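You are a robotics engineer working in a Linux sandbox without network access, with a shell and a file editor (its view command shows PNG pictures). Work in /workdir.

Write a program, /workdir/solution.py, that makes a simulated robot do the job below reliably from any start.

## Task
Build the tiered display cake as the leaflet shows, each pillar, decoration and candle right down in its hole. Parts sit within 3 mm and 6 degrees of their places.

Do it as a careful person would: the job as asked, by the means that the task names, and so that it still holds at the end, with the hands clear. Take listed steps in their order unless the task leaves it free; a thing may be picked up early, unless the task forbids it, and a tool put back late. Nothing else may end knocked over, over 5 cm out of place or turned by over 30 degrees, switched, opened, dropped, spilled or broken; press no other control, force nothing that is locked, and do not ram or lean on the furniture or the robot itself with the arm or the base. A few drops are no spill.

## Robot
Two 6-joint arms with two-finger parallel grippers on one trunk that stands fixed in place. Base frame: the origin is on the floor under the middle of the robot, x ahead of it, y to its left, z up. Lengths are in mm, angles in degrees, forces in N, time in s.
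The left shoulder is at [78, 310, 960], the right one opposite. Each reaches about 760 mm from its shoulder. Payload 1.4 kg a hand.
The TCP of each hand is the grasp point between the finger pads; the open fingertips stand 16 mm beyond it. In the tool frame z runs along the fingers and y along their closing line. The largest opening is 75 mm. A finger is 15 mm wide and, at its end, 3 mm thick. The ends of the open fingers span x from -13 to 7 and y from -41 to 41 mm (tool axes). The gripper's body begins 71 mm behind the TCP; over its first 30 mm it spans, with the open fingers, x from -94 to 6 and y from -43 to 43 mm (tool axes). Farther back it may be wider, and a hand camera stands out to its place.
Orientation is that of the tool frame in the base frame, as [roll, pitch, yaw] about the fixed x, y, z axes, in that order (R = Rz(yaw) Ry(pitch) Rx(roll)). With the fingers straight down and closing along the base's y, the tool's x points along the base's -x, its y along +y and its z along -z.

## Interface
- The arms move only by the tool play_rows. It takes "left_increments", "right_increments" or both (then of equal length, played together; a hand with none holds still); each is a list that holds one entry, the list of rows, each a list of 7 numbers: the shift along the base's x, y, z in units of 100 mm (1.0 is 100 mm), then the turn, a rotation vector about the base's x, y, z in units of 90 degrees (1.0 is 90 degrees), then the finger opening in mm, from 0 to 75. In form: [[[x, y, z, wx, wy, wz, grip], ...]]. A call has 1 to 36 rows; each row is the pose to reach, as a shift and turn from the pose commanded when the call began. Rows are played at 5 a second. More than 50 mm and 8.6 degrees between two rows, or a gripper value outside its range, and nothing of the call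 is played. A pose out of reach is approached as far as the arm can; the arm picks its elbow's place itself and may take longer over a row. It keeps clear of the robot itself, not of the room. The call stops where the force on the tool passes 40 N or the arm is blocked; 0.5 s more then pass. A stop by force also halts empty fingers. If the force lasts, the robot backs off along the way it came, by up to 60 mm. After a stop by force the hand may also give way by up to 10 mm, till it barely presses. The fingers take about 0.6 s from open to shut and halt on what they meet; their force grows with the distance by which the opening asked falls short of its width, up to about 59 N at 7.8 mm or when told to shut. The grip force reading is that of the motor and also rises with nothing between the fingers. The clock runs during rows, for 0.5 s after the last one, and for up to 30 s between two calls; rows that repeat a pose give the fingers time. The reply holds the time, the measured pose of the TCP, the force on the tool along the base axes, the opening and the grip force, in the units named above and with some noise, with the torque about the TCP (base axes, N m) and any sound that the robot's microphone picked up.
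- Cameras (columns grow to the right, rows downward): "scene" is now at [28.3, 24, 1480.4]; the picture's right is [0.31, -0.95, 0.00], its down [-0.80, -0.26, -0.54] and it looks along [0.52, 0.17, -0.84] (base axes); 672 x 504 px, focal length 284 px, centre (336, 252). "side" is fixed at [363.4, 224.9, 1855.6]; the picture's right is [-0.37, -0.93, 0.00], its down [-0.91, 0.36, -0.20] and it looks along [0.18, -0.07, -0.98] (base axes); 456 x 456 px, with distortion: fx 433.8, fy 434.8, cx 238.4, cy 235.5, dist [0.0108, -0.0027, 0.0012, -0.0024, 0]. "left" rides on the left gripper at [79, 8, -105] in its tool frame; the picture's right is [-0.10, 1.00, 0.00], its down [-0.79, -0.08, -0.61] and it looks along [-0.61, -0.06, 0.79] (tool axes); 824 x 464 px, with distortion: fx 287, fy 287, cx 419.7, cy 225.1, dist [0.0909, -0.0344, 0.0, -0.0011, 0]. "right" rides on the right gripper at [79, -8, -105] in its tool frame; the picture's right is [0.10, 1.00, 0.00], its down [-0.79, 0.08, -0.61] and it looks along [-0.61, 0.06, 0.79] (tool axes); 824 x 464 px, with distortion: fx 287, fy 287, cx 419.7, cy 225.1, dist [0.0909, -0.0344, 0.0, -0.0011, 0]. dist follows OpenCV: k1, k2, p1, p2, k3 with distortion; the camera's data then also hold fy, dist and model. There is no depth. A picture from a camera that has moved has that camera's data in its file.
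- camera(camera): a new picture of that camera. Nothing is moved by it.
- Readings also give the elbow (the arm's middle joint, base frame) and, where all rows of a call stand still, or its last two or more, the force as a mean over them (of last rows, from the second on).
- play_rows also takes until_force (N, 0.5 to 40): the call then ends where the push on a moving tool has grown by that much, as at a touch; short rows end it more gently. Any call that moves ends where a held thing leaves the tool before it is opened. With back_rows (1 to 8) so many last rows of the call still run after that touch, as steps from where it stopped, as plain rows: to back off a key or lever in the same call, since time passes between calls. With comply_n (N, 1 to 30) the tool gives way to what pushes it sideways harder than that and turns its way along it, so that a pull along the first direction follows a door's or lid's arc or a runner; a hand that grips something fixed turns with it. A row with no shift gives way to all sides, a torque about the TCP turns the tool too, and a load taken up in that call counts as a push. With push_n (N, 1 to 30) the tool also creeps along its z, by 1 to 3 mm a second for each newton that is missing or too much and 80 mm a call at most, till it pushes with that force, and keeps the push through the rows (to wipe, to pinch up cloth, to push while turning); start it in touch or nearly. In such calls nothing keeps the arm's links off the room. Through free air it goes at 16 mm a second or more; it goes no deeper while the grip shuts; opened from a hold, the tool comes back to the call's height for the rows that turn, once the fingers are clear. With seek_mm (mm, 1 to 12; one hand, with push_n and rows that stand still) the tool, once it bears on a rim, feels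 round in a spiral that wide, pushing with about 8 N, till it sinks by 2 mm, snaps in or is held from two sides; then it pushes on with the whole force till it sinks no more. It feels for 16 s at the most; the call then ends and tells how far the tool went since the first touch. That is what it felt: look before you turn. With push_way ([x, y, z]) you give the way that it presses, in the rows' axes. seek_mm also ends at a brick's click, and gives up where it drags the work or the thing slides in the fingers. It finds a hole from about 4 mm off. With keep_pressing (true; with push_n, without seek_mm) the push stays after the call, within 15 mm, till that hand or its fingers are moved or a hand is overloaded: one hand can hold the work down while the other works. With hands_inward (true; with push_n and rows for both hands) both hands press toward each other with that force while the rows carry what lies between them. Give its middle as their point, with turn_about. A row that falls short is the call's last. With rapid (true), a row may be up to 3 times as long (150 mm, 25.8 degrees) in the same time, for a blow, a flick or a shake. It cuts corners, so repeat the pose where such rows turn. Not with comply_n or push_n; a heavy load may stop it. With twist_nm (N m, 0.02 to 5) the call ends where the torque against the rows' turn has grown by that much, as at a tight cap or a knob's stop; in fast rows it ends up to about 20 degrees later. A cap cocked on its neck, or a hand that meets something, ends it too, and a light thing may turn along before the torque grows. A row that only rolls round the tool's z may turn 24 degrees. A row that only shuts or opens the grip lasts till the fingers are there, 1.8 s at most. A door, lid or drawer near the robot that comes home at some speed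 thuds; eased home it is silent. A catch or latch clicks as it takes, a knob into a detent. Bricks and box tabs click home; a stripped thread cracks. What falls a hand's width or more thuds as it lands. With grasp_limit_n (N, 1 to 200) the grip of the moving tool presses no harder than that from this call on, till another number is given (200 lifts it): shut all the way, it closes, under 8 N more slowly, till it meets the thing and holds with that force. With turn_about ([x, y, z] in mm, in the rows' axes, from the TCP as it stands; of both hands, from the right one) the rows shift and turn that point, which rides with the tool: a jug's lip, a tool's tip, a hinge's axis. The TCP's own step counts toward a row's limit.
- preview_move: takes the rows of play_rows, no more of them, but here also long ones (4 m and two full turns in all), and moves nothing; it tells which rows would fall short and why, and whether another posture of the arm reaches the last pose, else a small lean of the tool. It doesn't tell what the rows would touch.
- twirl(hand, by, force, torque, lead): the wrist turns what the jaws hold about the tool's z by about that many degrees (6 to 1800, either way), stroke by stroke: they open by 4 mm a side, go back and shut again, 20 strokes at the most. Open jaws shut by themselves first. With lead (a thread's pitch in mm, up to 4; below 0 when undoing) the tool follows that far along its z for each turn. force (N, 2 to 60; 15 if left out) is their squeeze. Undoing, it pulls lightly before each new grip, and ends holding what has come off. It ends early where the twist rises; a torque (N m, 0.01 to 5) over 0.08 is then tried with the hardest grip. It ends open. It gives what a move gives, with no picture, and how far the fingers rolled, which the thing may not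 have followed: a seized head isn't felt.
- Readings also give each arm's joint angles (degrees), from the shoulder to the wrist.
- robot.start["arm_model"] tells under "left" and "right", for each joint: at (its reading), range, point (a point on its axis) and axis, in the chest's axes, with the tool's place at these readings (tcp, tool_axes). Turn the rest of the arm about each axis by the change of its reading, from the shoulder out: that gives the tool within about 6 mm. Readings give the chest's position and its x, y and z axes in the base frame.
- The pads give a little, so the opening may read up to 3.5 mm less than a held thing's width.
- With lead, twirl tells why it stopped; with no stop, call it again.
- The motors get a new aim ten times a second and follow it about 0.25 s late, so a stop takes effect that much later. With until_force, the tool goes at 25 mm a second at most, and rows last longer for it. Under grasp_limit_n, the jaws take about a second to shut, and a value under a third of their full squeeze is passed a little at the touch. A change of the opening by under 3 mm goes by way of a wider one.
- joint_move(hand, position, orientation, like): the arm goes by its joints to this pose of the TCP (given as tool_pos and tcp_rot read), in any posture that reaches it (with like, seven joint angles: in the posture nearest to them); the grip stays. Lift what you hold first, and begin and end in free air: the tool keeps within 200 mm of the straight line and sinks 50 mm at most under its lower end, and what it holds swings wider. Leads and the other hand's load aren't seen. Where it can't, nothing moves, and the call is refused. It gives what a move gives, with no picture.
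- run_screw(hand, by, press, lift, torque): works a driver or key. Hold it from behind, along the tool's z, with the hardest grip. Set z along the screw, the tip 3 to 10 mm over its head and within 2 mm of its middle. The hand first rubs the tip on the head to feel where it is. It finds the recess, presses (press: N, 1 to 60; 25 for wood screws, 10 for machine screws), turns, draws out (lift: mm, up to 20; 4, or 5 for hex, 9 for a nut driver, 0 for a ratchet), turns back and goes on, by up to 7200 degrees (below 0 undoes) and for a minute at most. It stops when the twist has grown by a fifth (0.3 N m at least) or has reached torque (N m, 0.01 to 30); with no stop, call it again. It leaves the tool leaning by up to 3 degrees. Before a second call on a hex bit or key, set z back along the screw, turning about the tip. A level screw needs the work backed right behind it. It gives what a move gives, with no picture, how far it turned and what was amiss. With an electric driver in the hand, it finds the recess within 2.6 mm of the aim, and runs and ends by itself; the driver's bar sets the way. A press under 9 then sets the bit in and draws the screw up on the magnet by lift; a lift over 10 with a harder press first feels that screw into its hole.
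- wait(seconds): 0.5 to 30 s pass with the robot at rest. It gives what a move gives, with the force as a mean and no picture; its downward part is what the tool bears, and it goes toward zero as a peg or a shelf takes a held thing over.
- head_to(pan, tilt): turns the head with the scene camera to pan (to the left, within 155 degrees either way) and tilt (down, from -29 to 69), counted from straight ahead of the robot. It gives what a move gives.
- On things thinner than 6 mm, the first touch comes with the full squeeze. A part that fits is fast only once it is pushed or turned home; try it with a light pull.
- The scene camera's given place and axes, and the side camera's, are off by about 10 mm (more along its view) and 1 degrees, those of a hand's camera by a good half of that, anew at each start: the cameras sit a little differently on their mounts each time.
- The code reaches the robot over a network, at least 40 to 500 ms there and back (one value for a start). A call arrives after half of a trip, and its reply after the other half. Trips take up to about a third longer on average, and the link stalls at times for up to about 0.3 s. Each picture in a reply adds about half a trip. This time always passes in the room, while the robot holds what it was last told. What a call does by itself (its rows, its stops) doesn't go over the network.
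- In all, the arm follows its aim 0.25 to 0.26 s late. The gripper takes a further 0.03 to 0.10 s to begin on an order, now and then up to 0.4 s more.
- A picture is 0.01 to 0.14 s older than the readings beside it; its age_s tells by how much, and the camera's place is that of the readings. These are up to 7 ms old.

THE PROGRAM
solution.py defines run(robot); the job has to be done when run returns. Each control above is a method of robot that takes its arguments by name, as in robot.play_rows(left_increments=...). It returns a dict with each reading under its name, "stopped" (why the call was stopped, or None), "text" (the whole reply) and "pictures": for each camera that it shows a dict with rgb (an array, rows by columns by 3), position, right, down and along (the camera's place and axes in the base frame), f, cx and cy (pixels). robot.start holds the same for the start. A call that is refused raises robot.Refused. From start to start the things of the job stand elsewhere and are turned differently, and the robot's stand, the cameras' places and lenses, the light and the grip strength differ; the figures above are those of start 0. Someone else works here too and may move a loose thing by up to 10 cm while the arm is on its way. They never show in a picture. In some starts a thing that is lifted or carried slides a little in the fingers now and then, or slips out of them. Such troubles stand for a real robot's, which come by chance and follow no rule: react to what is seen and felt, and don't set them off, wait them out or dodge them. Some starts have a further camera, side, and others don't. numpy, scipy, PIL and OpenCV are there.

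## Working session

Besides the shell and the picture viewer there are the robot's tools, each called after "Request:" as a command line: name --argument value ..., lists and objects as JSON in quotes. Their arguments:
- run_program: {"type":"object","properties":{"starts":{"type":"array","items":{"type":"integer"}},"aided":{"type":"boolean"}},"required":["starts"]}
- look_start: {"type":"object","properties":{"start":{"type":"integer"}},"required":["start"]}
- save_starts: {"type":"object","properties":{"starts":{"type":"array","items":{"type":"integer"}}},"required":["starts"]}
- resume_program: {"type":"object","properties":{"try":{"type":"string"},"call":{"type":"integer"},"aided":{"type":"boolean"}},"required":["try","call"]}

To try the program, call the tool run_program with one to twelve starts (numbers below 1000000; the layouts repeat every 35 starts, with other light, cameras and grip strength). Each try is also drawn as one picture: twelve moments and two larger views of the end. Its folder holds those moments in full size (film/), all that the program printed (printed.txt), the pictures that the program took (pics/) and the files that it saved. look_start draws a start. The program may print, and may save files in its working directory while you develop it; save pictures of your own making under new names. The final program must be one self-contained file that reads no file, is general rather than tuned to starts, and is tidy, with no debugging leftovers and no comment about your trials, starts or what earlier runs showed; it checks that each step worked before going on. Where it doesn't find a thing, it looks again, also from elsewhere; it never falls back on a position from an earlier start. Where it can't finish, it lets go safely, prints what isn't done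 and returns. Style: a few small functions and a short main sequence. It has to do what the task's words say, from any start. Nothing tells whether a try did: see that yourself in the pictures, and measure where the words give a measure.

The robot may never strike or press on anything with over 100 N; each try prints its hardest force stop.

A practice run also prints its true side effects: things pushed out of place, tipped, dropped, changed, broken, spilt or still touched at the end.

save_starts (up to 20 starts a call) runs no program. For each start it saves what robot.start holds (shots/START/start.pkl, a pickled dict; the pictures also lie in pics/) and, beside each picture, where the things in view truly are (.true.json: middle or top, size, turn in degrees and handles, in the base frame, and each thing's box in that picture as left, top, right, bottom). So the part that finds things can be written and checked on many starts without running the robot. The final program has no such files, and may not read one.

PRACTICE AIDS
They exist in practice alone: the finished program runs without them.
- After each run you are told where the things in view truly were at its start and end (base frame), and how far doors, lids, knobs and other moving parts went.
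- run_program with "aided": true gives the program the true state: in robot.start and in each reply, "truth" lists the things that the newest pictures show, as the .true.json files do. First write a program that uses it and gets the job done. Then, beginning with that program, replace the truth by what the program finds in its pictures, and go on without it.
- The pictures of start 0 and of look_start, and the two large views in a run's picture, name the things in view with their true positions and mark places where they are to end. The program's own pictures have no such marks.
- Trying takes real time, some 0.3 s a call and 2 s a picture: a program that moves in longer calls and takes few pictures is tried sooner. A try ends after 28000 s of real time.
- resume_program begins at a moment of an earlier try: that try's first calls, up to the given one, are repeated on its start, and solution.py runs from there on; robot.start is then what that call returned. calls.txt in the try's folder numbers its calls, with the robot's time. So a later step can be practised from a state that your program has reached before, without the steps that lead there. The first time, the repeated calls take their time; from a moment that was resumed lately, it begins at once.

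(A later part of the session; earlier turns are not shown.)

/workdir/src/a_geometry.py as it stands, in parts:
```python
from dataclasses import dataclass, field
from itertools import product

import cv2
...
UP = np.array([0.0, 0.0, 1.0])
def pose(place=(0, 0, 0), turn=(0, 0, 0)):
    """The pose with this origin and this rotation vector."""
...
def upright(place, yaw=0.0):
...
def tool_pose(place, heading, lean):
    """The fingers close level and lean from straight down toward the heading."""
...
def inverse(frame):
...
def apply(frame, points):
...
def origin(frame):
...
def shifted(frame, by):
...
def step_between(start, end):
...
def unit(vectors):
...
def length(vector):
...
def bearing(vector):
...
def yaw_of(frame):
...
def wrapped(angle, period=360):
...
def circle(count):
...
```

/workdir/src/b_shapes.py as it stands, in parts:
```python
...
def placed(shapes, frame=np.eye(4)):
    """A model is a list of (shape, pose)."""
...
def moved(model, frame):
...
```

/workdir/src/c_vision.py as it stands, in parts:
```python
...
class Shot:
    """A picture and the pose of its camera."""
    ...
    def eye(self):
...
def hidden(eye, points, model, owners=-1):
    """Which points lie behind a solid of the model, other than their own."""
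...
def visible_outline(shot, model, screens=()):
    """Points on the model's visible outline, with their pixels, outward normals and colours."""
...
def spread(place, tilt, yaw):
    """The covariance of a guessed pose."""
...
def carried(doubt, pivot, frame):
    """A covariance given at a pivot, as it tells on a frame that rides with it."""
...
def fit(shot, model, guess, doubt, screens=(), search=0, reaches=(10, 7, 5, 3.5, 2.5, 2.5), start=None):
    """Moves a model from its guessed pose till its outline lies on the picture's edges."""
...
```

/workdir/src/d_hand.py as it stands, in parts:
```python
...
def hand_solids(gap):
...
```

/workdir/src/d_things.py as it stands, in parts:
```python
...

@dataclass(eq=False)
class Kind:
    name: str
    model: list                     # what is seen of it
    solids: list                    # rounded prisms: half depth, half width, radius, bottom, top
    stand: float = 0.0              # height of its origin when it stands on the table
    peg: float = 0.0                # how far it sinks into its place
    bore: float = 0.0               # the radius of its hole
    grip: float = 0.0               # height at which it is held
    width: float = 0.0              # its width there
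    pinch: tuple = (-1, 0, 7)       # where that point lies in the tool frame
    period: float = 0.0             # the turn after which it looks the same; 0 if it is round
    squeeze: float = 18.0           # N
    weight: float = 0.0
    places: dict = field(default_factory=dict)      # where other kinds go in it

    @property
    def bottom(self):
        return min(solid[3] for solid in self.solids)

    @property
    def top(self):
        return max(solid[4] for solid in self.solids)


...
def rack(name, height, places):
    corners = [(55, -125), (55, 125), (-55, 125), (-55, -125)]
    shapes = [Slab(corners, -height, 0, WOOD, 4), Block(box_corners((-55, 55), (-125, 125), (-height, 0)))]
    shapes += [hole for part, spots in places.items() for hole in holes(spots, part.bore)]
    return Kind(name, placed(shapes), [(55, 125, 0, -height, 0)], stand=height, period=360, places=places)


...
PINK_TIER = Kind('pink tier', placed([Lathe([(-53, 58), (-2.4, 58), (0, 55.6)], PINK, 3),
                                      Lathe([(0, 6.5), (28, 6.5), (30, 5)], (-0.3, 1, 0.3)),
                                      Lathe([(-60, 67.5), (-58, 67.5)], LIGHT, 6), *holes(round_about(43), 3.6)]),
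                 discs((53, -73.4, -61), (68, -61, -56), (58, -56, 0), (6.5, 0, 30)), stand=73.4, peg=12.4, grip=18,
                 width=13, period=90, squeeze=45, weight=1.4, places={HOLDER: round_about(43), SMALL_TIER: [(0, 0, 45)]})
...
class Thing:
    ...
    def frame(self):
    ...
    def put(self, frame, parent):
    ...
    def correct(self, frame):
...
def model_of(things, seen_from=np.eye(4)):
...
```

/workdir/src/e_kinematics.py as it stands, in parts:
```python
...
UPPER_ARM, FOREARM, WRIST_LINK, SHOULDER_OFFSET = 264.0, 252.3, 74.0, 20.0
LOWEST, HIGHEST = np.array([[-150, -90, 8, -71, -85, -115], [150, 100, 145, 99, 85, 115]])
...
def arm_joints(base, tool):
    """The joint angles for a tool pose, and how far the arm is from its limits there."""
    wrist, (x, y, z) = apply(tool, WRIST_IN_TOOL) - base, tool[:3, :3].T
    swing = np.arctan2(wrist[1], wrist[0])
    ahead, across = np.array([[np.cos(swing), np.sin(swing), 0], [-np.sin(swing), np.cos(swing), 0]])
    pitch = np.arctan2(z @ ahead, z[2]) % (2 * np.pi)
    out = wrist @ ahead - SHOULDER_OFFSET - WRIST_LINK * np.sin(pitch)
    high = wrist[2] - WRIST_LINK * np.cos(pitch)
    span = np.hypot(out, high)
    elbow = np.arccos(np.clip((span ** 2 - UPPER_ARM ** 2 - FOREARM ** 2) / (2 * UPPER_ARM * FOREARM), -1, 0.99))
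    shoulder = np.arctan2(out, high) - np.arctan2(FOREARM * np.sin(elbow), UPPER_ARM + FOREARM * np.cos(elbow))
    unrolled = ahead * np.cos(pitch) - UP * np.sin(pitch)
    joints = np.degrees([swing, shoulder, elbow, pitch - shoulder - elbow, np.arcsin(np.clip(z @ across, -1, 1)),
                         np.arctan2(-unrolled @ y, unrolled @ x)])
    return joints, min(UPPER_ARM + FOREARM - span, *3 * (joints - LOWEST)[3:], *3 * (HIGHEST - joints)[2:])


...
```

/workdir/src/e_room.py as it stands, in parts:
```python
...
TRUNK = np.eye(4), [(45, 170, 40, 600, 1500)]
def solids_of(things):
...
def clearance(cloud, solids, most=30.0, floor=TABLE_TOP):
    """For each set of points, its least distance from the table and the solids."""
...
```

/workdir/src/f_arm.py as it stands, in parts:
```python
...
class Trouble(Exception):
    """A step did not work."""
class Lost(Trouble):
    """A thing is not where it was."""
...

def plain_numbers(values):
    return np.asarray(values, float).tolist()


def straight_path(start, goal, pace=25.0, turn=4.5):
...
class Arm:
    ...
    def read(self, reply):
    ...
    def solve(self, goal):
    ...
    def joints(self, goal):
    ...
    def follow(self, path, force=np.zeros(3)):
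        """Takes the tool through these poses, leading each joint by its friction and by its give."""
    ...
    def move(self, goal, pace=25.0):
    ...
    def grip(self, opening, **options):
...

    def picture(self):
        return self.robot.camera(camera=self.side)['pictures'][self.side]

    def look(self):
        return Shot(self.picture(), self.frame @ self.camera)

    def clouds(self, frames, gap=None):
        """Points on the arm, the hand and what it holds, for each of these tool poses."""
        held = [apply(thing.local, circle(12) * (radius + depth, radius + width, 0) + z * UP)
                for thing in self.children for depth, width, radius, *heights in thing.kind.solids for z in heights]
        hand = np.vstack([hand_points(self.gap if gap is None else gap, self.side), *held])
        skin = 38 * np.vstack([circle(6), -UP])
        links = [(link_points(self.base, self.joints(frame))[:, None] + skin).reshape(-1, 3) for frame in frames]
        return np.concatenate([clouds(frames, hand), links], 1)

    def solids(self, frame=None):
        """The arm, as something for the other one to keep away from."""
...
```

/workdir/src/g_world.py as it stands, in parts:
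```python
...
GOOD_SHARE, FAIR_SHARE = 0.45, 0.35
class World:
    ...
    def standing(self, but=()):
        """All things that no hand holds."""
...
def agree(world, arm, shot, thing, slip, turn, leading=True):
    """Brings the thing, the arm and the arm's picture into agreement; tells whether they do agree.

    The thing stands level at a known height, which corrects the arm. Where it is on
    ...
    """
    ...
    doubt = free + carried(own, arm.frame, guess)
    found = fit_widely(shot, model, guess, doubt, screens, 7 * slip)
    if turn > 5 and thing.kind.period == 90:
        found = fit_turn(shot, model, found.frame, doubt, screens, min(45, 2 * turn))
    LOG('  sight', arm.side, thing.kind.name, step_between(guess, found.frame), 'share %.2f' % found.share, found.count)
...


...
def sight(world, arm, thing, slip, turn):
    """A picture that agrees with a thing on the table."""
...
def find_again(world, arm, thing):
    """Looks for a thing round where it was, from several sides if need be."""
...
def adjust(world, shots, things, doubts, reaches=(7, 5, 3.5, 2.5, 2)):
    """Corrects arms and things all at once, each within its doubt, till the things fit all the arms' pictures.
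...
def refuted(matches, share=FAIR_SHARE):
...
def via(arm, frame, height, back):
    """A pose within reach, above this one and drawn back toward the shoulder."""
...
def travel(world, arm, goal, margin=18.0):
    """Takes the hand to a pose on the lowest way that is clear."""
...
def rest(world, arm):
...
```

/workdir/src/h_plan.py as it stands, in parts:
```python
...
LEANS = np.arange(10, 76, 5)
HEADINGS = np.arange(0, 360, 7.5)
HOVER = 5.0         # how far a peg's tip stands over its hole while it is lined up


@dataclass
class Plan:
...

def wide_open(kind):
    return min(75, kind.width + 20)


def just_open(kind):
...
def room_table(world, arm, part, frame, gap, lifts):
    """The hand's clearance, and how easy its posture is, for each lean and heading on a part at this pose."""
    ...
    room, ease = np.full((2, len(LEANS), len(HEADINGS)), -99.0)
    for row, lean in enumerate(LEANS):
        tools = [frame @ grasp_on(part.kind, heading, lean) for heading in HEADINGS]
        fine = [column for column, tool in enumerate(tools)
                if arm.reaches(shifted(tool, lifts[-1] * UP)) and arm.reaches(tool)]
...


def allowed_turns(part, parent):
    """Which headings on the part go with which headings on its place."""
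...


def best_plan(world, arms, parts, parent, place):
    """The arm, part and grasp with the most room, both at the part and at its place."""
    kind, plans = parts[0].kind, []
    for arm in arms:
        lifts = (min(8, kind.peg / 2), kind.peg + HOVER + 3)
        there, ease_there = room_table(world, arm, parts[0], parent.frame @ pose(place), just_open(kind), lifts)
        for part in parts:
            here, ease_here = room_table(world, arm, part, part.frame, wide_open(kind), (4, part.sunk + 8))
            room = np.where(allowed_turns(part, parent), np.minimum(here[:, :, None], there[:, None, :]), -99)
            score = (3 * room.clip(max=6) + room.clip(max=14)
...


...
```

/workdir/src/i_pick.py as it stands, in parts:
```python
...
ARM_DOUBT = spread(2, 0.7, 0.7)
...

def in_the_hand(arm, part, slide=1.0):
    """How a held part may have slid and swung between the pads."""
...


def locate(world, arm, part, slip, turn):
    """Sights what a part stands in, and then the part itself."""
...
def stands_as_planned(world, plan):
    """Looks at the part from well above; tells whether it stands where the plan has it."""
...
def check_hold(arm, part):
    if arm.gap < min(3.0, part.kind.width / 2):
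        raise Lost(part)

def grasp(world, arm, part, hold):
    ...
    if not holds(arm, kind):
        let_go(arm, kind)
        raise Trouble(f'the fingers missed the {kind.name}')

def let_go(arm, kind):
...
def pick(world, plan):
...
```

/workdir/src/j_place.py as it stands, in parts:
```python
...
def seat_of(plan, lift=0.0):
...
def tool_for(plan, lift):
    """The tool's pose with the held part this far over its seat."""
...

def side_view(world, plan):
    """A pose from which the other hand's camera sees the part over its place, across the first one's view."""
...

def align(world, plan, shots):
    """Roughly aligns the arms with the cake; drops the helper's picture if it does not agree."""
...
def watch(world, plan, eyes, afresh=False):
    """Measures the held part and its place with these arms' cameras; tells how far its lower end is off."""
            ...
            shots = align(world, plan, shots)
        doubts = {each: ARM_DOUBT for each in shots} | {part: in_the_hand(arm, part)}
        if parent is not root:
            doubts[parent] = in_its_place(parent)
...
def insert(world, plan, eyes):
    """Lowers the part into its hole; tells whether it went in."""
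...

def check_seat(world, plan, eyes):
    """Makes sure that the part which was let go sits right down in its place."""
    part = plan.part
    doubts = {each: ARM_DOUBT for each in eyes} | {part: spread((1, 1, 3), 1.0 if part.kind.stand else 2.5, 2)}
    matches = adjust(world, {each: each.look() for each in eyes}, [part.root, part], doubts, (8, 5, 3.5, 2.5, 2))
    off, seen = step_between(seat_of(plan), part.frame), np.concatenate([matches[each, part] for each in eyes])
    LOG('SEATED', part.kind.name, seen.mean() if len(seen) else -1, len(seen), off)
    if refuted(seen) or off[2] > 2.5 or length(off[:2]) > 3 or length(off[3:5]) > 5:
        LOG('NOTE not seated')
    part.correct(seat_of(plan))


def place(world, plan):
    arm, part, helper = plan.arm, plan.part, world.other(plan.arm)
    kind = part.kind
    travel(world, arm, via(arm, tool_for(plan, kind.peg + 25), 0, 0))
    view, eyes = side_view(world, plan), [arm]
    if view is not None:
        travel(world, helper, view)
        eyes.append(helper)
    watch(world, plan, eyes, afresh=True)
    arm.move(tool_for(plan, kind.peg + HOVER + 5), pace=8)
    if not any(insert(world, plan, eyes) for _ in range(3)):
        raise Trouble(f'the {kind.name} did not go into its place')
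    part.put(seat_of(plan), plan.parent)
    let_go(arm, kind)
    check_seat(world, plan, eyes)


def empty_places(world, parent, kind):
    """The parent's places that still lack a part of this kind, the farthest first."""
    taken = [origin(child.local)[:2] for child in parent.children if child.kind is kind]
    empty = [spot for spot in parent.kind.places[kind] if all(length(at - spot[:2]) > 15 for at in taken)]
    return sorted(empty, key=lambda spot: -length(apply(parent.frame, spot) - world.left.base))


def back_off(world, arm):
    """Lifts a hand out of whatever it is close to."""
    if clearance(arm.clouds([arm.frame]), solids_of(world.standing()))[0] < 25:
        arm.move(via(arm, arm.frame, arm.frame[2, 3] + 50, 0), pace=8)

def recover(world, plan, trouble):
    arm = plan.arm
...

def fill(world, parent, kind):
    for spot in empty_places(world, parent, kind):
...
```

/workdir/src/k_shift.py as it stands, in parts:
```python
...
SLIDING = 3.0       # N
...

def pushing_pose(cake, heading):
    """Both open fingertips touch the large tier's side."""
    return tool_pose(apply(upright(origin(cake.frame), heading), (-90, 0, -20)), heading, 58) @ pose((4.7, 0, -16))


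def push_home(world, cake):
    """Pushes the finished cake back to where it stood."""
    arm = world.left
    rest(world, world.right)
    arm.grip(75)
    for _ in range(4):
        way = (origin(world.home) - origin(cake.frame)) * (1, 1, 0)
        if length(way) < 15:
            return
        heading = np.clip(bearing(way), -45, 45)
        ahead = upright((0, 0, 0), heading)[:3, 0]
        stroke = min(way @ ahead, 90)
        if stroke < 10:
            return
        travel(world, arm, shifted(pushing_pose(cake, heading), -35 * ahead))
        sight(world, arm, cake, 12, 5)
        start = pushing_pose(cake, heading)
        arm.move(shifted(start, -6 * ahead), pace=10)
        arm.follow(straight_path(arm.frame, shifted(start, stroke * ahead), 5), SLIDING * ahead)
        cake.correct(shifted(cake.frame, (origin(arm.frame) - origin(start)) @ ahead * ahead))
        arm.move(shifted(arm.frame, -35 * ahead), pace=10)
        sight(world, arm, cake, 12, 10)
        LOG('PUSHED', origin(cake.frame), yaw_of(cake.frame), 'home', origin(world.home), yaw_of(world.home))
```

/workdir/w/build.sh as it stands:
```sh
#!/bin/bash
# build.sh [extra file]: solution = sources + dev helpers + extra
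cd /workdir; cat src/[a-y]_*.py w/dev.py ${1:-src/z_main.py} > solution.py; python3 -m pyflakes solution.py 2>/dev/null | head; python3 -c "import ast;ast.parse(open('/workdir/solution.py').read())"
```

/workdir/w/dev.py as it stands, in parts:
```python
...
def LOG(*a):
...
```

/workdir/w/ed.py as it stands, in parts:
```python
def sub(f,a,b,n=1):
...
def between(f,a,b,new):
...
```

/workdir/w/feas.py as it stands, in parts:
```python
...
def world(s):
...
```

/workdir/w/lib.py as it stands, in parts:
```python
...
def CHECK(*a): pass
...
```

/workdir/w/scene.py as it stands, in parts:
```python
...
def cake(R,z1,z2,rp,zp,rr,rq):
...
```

```bash
cd /workdir/w; cat ed.py; cat > t.py <<'E'
from ed import *
sub('a_geometry','''from dataclasses import dataclass, field
''','''from dataclasses import dataclass, field
from functools import lru_cache
''')
sub('e_kinematics','''    return joints, min(UPPER_ARM + FOREARM - span, *3 * (joints - LOWEST)[3:], *3 * (HIGHEST - joints)[2:])''',
'''    wrist_spare = np.minimum(joints - LOWEST, HIGHEST - joints)[3:].min() - 4
    return joints, min(UPPER_ARM + FOREARM - span, 3 * (HIGHEST[2] - joints[2]), 3 * wrist_spare)''')
sub('d_things','''    places: dict = field(default_factory=dict)      # where other kinds go in it
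''','''    places: dict = field(default_factory=dict)      # where other kinds go in it
    repeats: tuple = ()             # the shifts after which it looks much the same
''')
sub('d_things','''    return Kind(name, placed(shapes), [(55, 125, 0, -height, 0)], stand=height, period=360, places=places)''',
'''    return Kind(name, placed(shapes), [(55, 125, 0, -height, 0)], stand=height, period=360, places=places,
                repeats=(pose((0, -50, 0)), pose((0, 50, 0))))''')
sub('f_arm','''    def picture(self):
        return self.robot.camera(camera=self.side)['pictures'][self.side]

    def look(self):
        return Shot(self.picture(), self.frame @ self.camera)
''','''    def picture(self):
        """A picture taken with the arm at rest."""
        for _ in range(3):
            before, reply = origin(self.reading), self.robot.camera(camera=self.side)
            self.read(reply)
            if length(origin(self.reading) - before) < 0.7:
                break
            LOG('NOTE moving', origin(self.reading) - before)
            self.read(self.robot.wait(seconds=0.7))
        return reply['pictures'][self.side]

    def look(self):
        picture = self.picture()
        return Shot(picture, self.frame @ self.camera)
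''')
sub('g_world','''    if turn > 5 and thing.kind.period == 90:
        found = fit_turn''','''    for start in [found.frame @ shift for shift in thing.kind.repeats if slip >= 10]:
        other = fit(shot, model, guess, doubt, screens, start=start)
        LOG('   repeat', found.worth, other.worth)
        if other.worth > found.worth + 0.03:
            found = other
    if turn > 5 and thing.kind.period == 90:
        found = fit_turn''')

# ---- planning
between('h_plan','@dataclass','def wide_open','''CHANCE = np.random.default_rng(0)


@dataclass
class Plan:
    arm: Arm
    part: Thing
    grasp: np.ndarray       # the tool in the part's frame
    parent: Thing
    seat: np.ndarray        # the part in its new parent's frame
    room: float
    score: float


def grasp_on(kind, heading, lean):
    return tool_pose(kind.grip * UP, heading, lean) @ pose(-np.array(kind.pinch))


@lru_cache
def all_grasps(kind):
    return np.array([[grasp_on(kind, heading, lean) for heading in HEADINGS] for lean in LEANS])


''')
sub('h_plan','HOVER = 5.0         # how far a peg\'s tip stands over its hole while it is lined up\n\n\n','HOVER = 5.0         # how far a peg\'s tip stands over its hole while it is lined up\n')
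sub('h_plan','''    for row, lean in enumerate(LEANS):
        tools = [frame @ grasp_on(part.kind, heading, lean) for heading in HEADINGS]
''','''    for row, (lean, tools) in enumerate(zip(LEANS, frame @ all_grasps(part.kind))):
''')
sub('h_plan','''def allowed_turns(''','''def sight_table(world, arm, kind, seat):
    """For each lean and heading, whether the hand's camera sees the hole while the part stands over it."""
    eyes = (shifted(seat, (kind.peg + HOVER) * UP) @ all_grasps(kind) @ arm.camera)[..., :3, 3]
    mouth = apply(seat, (kind.bottom + kind.peg + 2) * UP)
    return ~hidden(mouth, eyes.reshape(-1, 3), model_of(world.standing())).reshape(eyes.shape[:2])


def allowed_turns(''')
sub('h_plan','''def best_plan(world, arms, parts, parent, place):
    """The arm, part and grasp with the most room, both at the part and at its place."""
    kind, plans = parts[0].kind, []
    for arm in arms:
        lifts = (min(8, kind.peg / 2), kind.peg + HOVER + 3)
        there, ease_there = room_table(world, arm, parts[0], parent.frame @ pose(place), just_open(kind), lifts)
        for part in parts:
            here, ease_here = room_table(world, arm, part, part.frame, wide_open(kind), (4, part.sunk + 8))
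''','''def best_plan(world, parts, parent, place, variety):
    """The arm, part and grasp with the most room, both at the part and at its place."""
    kind, seat, plans = parts[0].kind, parent.frame @ pose(place), []
    for arm in world.arms:
        lifts = (min(8, kind.peg / 2), kind.peg + HOVER + 3)
        there, ease_there = room_table(world, arm, parts[0], seat, just_open(kind), lifts)
        ease_there += 4 * sight_table(world, arm, kind, seat) + CHANCE.normal(0, variety, len(HEADINGS))
        for part in parts:
            here, ease_here = room_table(world, arm, part, part.frame, wide_open(kind), (4, part.sunk + 8))
            ease_here += CHANCE.normal(0, variety, len(HEADINGS))
''')

# ---- picking
between('i_pick','def in_the_hand','def locate','''def in_the_hand(arm, part, slide=1.0, depth=0.25):
    """How a held part may have slid and swung between the pads; depth is along the hand camera's view."""
    view = unit((part.kind.pinch - origin(arm.camera)) * (1, 0, 1))
    axes = np.kron(np.eye(2), arm.frame[:3, :3] @ np.c_[np.cross((0, 1, 0), view), (0, 1, 0), view])
    doubt = np.diag(np.array([2 * slide, 0.5, depth, 0.8, 3 * slide, 0.8]) ** 2)
    return carried(axes @ doubt @ axes.T, arm.frame @ pose(part.kind.pinch), part.frame)


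''')
sub('i_pick','''        let_go(arm, kind)
        raise Trouble(f'the fingers missed the {kind.name}')''','''        let_go(arm, kind)
        raise Lost(part)''')
E
python3 t.py
```

```text
def sub(f,a,b,n=1):
    f='/workdir/src/'+f; s=open(f).read(); assert s.count(a)>=1,(f,a); open(f,'w').write(s.replace(a,b) if n==0 else s.replace(a,b,n))
def between(f,a,b,new):
    f='/workdir/src/'+f; s=open(f).read(); i=s.index(a); j=s.index(b,i) if b else len(s); open(f,'w').write(s[:i]+new+s[j:])Traceback (most recent call last):
  File "/workdir/w/t.py", line 2, in <module>
    sub('a_geometry','''from dataclasses import dataclass, field
    ~~~^^^^^^^^^^^^^^^^^^^^^^^^^^^^^^^^^^^^^^^^^^^^^^^^^^^^^^^^^
    ''','''from dataclasses import dataclass, field
    ^^^^^^^^^^^^^^^^^^^^^^^^^^^^^^^^^^^^^^^^^^^^^^^
    from functools import lru_cache
    ^^^^^^^^^^^^^^^^^^^^^^^^^^^^^^^
    ''')
    ^^^^
  File "/workdir/w/ed.py", line 2, in sub
    f='/workdir/src/'+f; s=open(f).read(); assert s.count(a)>=1,(f,a); open(f,'w').write(s.replace(a,b) if n==0 else s.replace(a,b,n))
                           ~~~~^^^
FileNotFoundError: [Errno 2] No such file or directory: '/workdir/src/a_geometry'
```

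```bash
cd /workdir/w; sed -i "s#f='/workdir/src/'+f;#f='/workdir/src/'+f.replace('.py','')+'.py';#" ed.py; python3 t.py; cat > t.py <<'E'
from ed import *
between('j_place','def side_view','def align','''def viewpoints(helper, target, downs):
    """Poses within reach from which a hand's camera looks down on a point at these angles."""
    for turn, down, far, skew in product(range(-45, 46, 15), downs, (220, 280, 350, 430), (0, -20, 20)):
        heading = bearing(target - helper.base) + turn
        eye = apply(upright(target, heading) @ pose(turn=(0, down, 0)), (-far, 0, 0))
        frame = tool_pose(eye, heading + skew, 72 - down) @ pose(-origin(helper.camera))
        if helper.reaches(frame, 10):
            yield frame


def side_view(world, plan, lift, variety):
    """A pose from which the other hand's camera sees the part this far over its seat, across the first one's view."""
    arm, helper, kind = plan.arm, world.other(plan.arm), plan.part.kind
    tool, hovering = tool_for(plan, lift), seat_of(plan, lift)
    target = apply(hovering, kind.bottom * UP)
    # Only the holes in its top show how the pink tier is turned.
    frames = list(viewpoints(helper, target, (35, 45) if kind is PINK_TIER else (10, 22, 35)))
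    if not frames:
        return None
    cloud = helper.clouds(frames)
    first_arm = arm.solids(tool_for(plan, 0)) + arm.solids(tool_for(plan, kind.peg + 60))
    clear = ((clearance(cloud, solids_of(world.standing()) + [(inverse(hovering), kind.solids), TRUNK], 40) > 30)
             & (clearance(cloud, first_arm, 60) > 48))
    marks = apply(hovering, [(x, y, z) for x, y, _ in 5 * circle(4) for z in np.linspace(kind.bottom, kind.top, 5)])
    screens = moved(hand_solids(arm.gap), tool) + model_of(world.standing())

    def worth(frame):
        eye = origin(frame @ helper.camera)
        across = np.cross(unit(target - eye), unit(target - origin(tool @ arm.camera)))
        return length(across) * np.mean(~hidden(eye, marks, screens)) ** 2 * 500 / (length(target - eye) + 200)
    worths = np.array([worth(frame) if free else 0 for frame, free in zip(frames, clear)])
    LOG(' side view', lift, len(frames), worths.max())
    if worths.max() < 0.2:
        return None
    return frames[(worths * CHANCE.normal(1, variety / 8, len(frames))).argmax()]


''')
sub('j_place','''        doubts = {each: ARM_DOUBT for each in shots} | {part: in_the_hand(arm, part)}
''','''        stereo = any(len(visible_outline(shot, model_of([part]), world.screens([part]))[0]) > 25
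                     for each, shot in shots.items() if each is not arm)
        doubts = {each: ARM_DOUBT for each in shots} | {part: in_the_hand(arm, part, depth=2 if stereo else 0.25)}
''')
between('j_place','def check_seat','def empty_places','''def check_seat(world, plan, eyes):
    """Makes sure that the part which was let go sits right down in its place."""
    part, shots = plan.part, {each: each.look() for each in eyes}
    for place_doubt, tilt, reaches in (((1, 1, 3), 2.5, (8, 5, 3.5, 2.5, 2)), ((4, 4, 12), 8, (30, 22, 15, 10, 7, 5, 3, 2))):
        part.correct(seat_of(plan))
        doubts = {each: ARM_DOUBT for each in eyes} | {part: spread(place_doubt, tilt / (2.5 if part.kind.stand else 1), 2)}
        matches = adjust(world, shots, [part.root, part], doubts, reaches)
        off, seen = step_between(seat_of(plan), part.frame), np.concatenate([matches[each, part] for each in eyes])
        LOG('SEATED', part.kind.name, seen.mean() if len(seen) else -1, len(seen), off)
        if not refuted(seen, GOOD_SHARE):
            break
    if refuted(seen):
        raise Fallen(part)
    if off[2] > 2.5 or length(off[:2]) > 3 or length(off[3:5]) > 5:
        raise Trouble(f'the {part.kind.name} does not sit right')
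    part.correct(seat_of(plan))


def place(world, plan, variety):
    arm, part, helper = plan.arm, plan.part, world.other(plan.arm)
    kind = part.kind
    for lift in (kind.peg + HOVER, kind.peg + 60):
        view = side_view(world, plan, lift, variety)
        if view is not None:
            break
    travel(world, arm, via(arm, tool_for(plan, max(lift, kind.peg + 25)), 0, 0))
    eyes = [arm] if view is None else [arm, helper]
    if helper in eyes:
        travel(world, helper, view)
    watch(world, plan, eyes, afresh=True)
    arm.move(tool_for(plan, kind.peg + HOVER + 5), pace=8)
    if not any(insert(world, plan, eyes) for _ in range(3)):
        raise Trouble(f'the {kind.name} did not go into its place')
    part.put(seat_of(plan), plan.parent)
    let_go(arm, kind)
    check_seat(world, plan, eyes)


''')
between('j_place','def recover','def fill','''def recover(world, arm, trouble):
    """Gets the hands clear after a mishap, and finds again what was lost."""
    back_off(world, arm)
    rest(world, world.other(arm))
    if isinstance(trouble, Fallen):
        raise trouble
    if isinstance(trouble, Lost):
        looking = world.other(arm) if any(held.kind.stand for held in arm.children) else arm
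        rest(world, world.other(looking))
        find_again(world, looking, trouble.thing.root)
        rest(world, world.other(arm))


def install(world, parent, kind, spot):
    """Takes a part of this kind to a place on the parent, trying again after a mishap."""
    parts = [thing for thing in world.standing() if thing.kind is kind and thing.root is not parent.root]
    plan, mishap = None, None
    for variety in (0, 0.5, 1, 1.5, 2, 2):
        try:
            if mishap:
                recover(world, plan.arm, mishap)
            if not plan.arm.children if plan else True:
                plan = best_plan(world, parts, parent, spot, variety)
                LOG('PLAN', kind.name, plan.arm.side, np.array(plan.note), origin(plan.part.frame))
                if not stands_as_planned(world, plan):
                    plan = best_plan(world, parts, parent, spot, variety)
                    LOG('REPLAN', kind.name, plan.arm.side, np.array(plan.note), origin(plan.part.frame))
                if plan.room < -3:
                    break
                pick(world, plan)
                parts = [plan.part]
            return place(world, plan, variety)
        except Trouble as trouble:
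            LOG('TROUBLE', trouble)
            CHECK(world, 'trouble')
            mishap = trouble
    raise Trouble(f'a {kind.name} could not be put in its place')


''')
sub('j_place','if not plan.arm.children if plan else True:','if not (plan and plan.arm.children):')
sub('f_arm','''def plain_numbers''','''class Fallen(Trouble):
    """A part is neither in the hand nor in its place."""

    def __init__(self, part):
        super().__init__(f'a {part.kind.name} has fallen')
        self.part = part


def plain_numbers''')
sub('i_pick','''part.kind.width / 2):
        raise Lost(part)''','''part.kind.width / 2):
        raise Fallen(part)''')

between('k_shift','def pushing_pose',None,'''def pushing_pose(cake, heading):
    """Both open fingertips touch the large tier's side."""
    return tool_pose(apply(upright(origin(cake.frame), heading), (-90, 0, -20)), heading, 47) @ pose((4.7, 0, -16))


def level(heading):
    return upright((0, 0, 0), heading)[:3, 0]


def pushing_heading(arm, cake, way):
    """The heading nearest to the way at which the arm gets behind the cake."""
    def cost(heading):
        behind = shifted(pushing_pose(cake, heading), -25 * level(heading))
        slack = min(arm.solve(shifted(behind, rise * UP))[1] for rise in (0, 50, 100, 150))
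        return abs(wrapped(heading - bearing(way))) + 10 * max(0, 20 - slack)
    return min(np.arange(-60, 61, 5.0), key=cost)


def push_once(world, arm, cake):
    """Pushes the cake one stroke toward where it stood."""
    heading = pushing_heading(arm, cake, origin(world.home) - origin(cake.frame))
    travel(world, arm, shifted(pushing_pose(cake, heading), -25 * level(heading)))
    sight(world, arm, cake, 12, 5)
    way, start = origin(world.home) - origin(cake.frame), pushing_pose(cake, heading)
    skew = wrapped(bearing(way) - heading)
    ahead = level(heading + np.clip(skew, -12, 12))
    stroke = np.clip(way @ ahead, 0, 90 if abs(skew) < 25 else 60)
    arm.move(shifted(start, -6 * level(heading)), pace=10)
    arm.follow(straight_path(arm.frame, shifted(start, stroke * ahead), 5), SLIDING * ahead)
    cake.correct(shifted(cake.frame, (origin(arm.frame) - origin(start)) @ ahead * ahead))
    arm.move(shifted(arm.frame, -25 * level(heading)), pace=10)
    sight(world, arm, cake, 12, 10)
    LOG('PUSHED', heading, origin(cake.frame), yaw_of(cake.frame), 'home', origin(world.home), yaw_of(world.home))


def push_home(world, cake):
    """Pushes the finished cake back to where it stood."""
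    arm, mishap = world.left, None
    rest(world, world.right)
    arm.grip(75)
    for _ in range(6):
        if length(origin(world.home) - origin(cake.frame)) < 18:
            return
        try:
            if mishap:
                recover(world, arm, mishap)
            mishap = push_once(world, arm, cake)
        except Trouble as trouble:
            LOG('TROUBLE', trouble)
            mishap = trouble
    if length(origin(world.home) - origin(cake.frame)) > 35:
        raise Trouble('the cake is not back where it stood')
''')
E
python3 t.py; cd ..; w/build.sh; cat w/feas4.py w/feas3.py
```

```text
from lib import *
exec(open('feas3.py').read().replace('from lib import *',''))
WORK_X=float(sys.argv[1])
for s in map(int,sys.argv[2:]):
    W=mkworld(s); cake,hr,lr,pink,small=W.things; t0=time.time(); line='%2d'%s
    def do(kind,parent,show=True,only=None):
        global line
        places=sorted(parent.kind.places[kind],key=lambda p:-length(apply(parent.frame,p)-W.left.base))
        for k,p in enumerate(places):
            parts=[t for t in W.standing() if t.kind is kind and t.root is not cake]
            if only is not None and k not in only: parts[0].put(parent.frame@pose(p),parent); continue
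            pl=best_plan(W,W.arms,parts,parent,p); sl=min(pl.arm.solve(f@pl.grasp)[1] for f in (pl.part.frame,shifted(parent.frame@pl.seat,UP*(kind.peg+5))))
            pl.part.put(parent.frame@pl.seat,parent)
            if pl.room<6 or sl<22 or kind is SMALL_TIER: line+=' |%s%d%s %.0f/%.0f l%d s%d'%(kind.name[-6:-3],k,pl.arm.side[0].upper(),pl.note[3],pl.note[4],pl.note[0],sl)
    do(BELL,cake); wp=working_place(W,cake); line+=' '+str(wp[:2].round()); cake.put(upright(wp,yaw_of(cake.frame)),None)
    do(PILLAR,cake,only=(0,3)); do(ROSE,cake); do(PINK_TIER,cake); do(SMALL_TIER,pink); do(HOLDER,pink)
    for h in sorted([c for c in pink.children if c.kind is HOLDER],key=lambda h:-length(origin(h.frame)-W.left.base)): do(CANDLE,h)
    do(HEART,small); print(line,flush=True)
from lib import *
lay=pickle.load(open('lay.pkl','rb')); edge=pickle.load(open('edge.pkl','rb'))
class Rb: pass
def mkworld(s):
    r=Rb(); r.start=pickle.load(open(f'../shots/{s}/start.pkl','rb')); W=World(r)
    L=lay[s]; lv=lambda k,kind:upright((*origin(L[k])[:2],740+kind.stand),yaw_of(L[k]))
    cake=Thing(LARGE_TIER,lv('cake',LARGE_TIER)); hr=full_rack(HIGH_RACK); hr.put(lv('L',HIGH_RACK),None); lr=full_rack(LOW_RACK); lr.put(lv('R',LOW_RACK),None)
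    W.things=[cake,hr,lr,Thing(PINK_TIER,lv('pink',PINK_TIER)),Thing(SMALL_TIER,lv('small',SMALL_TIER))]; W.table_edge=320; return W
```

```bash
cd /workdir/w; sed -i 's/best_plan(W,W.arms,parts,parent,p)/best_plan(W,parts,parent,p,0)/' feas4.py; sed -i 's/if pl.room<6 or sl<22 or kind is SMALL_TIER: line+=.*$/if pl.room<6 or sl<15 or kind in(SMALL_TIER,HOLDER,CANDLE): line+=" |%s%d%s %.0f\/%.0f l%d h%d s%d"%(kind.name[-6:-3],k,pl.arm.side[0].upper(),pl.note[3],pl.note[4],pl.note[0],pl.note[2],sl)/' feas4.py; ls ../shots | tr '\n' ' '; (time timeout 560 python3 feas4.py 455 2 5 14 > f1.txt) 2>&1 | grep real & timeout 560 python3 feas4.py 455 7 27 12 > f2.txt; wait; cat f1.txt f2.txt
```

```text
0 1 10 11 12 13 14 15 16 17 18 19 2 20 21 22 23 24 25 26 27 28 29 3 30 31 32 33 34 4 5 6 7 8 9 real	2m6.541s
 2 [455. 183.] |l t0L 23/25 l50 h-15 s40 |hol0L 9/4 l20 h0 s12 |hol1R 10/9 l50 h90 s21 |hol2L 10/7 l45 h-82 s8 |hol3L 10/9 l55 h0 s30 |can0L 18/14 l40 h-52 s62 |can0R 25/13 l55 h15 s23 |can0L 22/12 l45 h-52 s15 |can0R 25/11 l60 h-45 s19
 5 [455. 186.] |l t0R 23/25 l50 h52 s10 |hol0L 10/4 l20 h0 s16 |hol1R 10/9 l55 h90 s27 |hol2L 10/7 l45 h-82 s23 |hol3L 10/8 l45 h0 s64 |can0L 15/14 l40 h-37 s52 |can0R 25/13 l60 h37 s28 |can0L 24/12 l40 h-37 s23 |can0L 25/13 l50 h-37 s37
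14 [455. 142.] |l t0R 19/25 l50 h45 s26 |hol0L 10/2 l25 h0 s28 |hol1R 10/9 l50 h90 s28 |hol2L 10/8 l45 h-90 s20 |hol3L 10/9 l55 h0 s37 |can0L 15/14 l40 h-52 s48 |can0R 21/13 l55 h22 s28 |can0L 24/13 l45 h-45 s27 |can0R 25/13 l50 h-45 s16
 7 [455. 180.] |l t0R 16/25 l50 h52 s14 |hol0L 10/7 l15 h0 s9 |hol1R 10/9 l55 h90 s30 |hol2L 10/7 l45 h-82 s27 |hol3L 10/8 l45 h0 s88 |can0L 15/14 l40 h-45 s54 |can0R 15/12 l55 h30 s29 |can0L 24/12 l45 h-37 s33 |can0L 23/13 l50 h-45 s30
27 [455. 146.] |l t0R 11/25 l55 h45 s12 |hol0L 9/4 l20 h0 s12 |hol1R 10/9 l50 h90 s23 |hol2L 10/8 l45 h-90 s22 |hol3L 10/8 l45 h0 s50 |can0L 15/14 l40 h-45 s53 |can0R 18/13 l55 h15 s23 |can0L 23/13 l50 h-37 s27 |can0R 25/13 l50 h-37 s15
12 [455. 146.] |l t0R 16/25 l45 h45 s14 |hol0L 9/4 l20 h0 s30 |hol1R 10/9 l50 h90 s29 |hol2L 10/8 l45 h-90 s14 |hol3L 10/8 l45 h0 s28 |can0L 15/14 l40 h-52 s73 |can0R 18/13 l55 h30 s29 |can0L 24/13 l45 h-45 s21 |can0L 15/13 l55 h-52 s22
```

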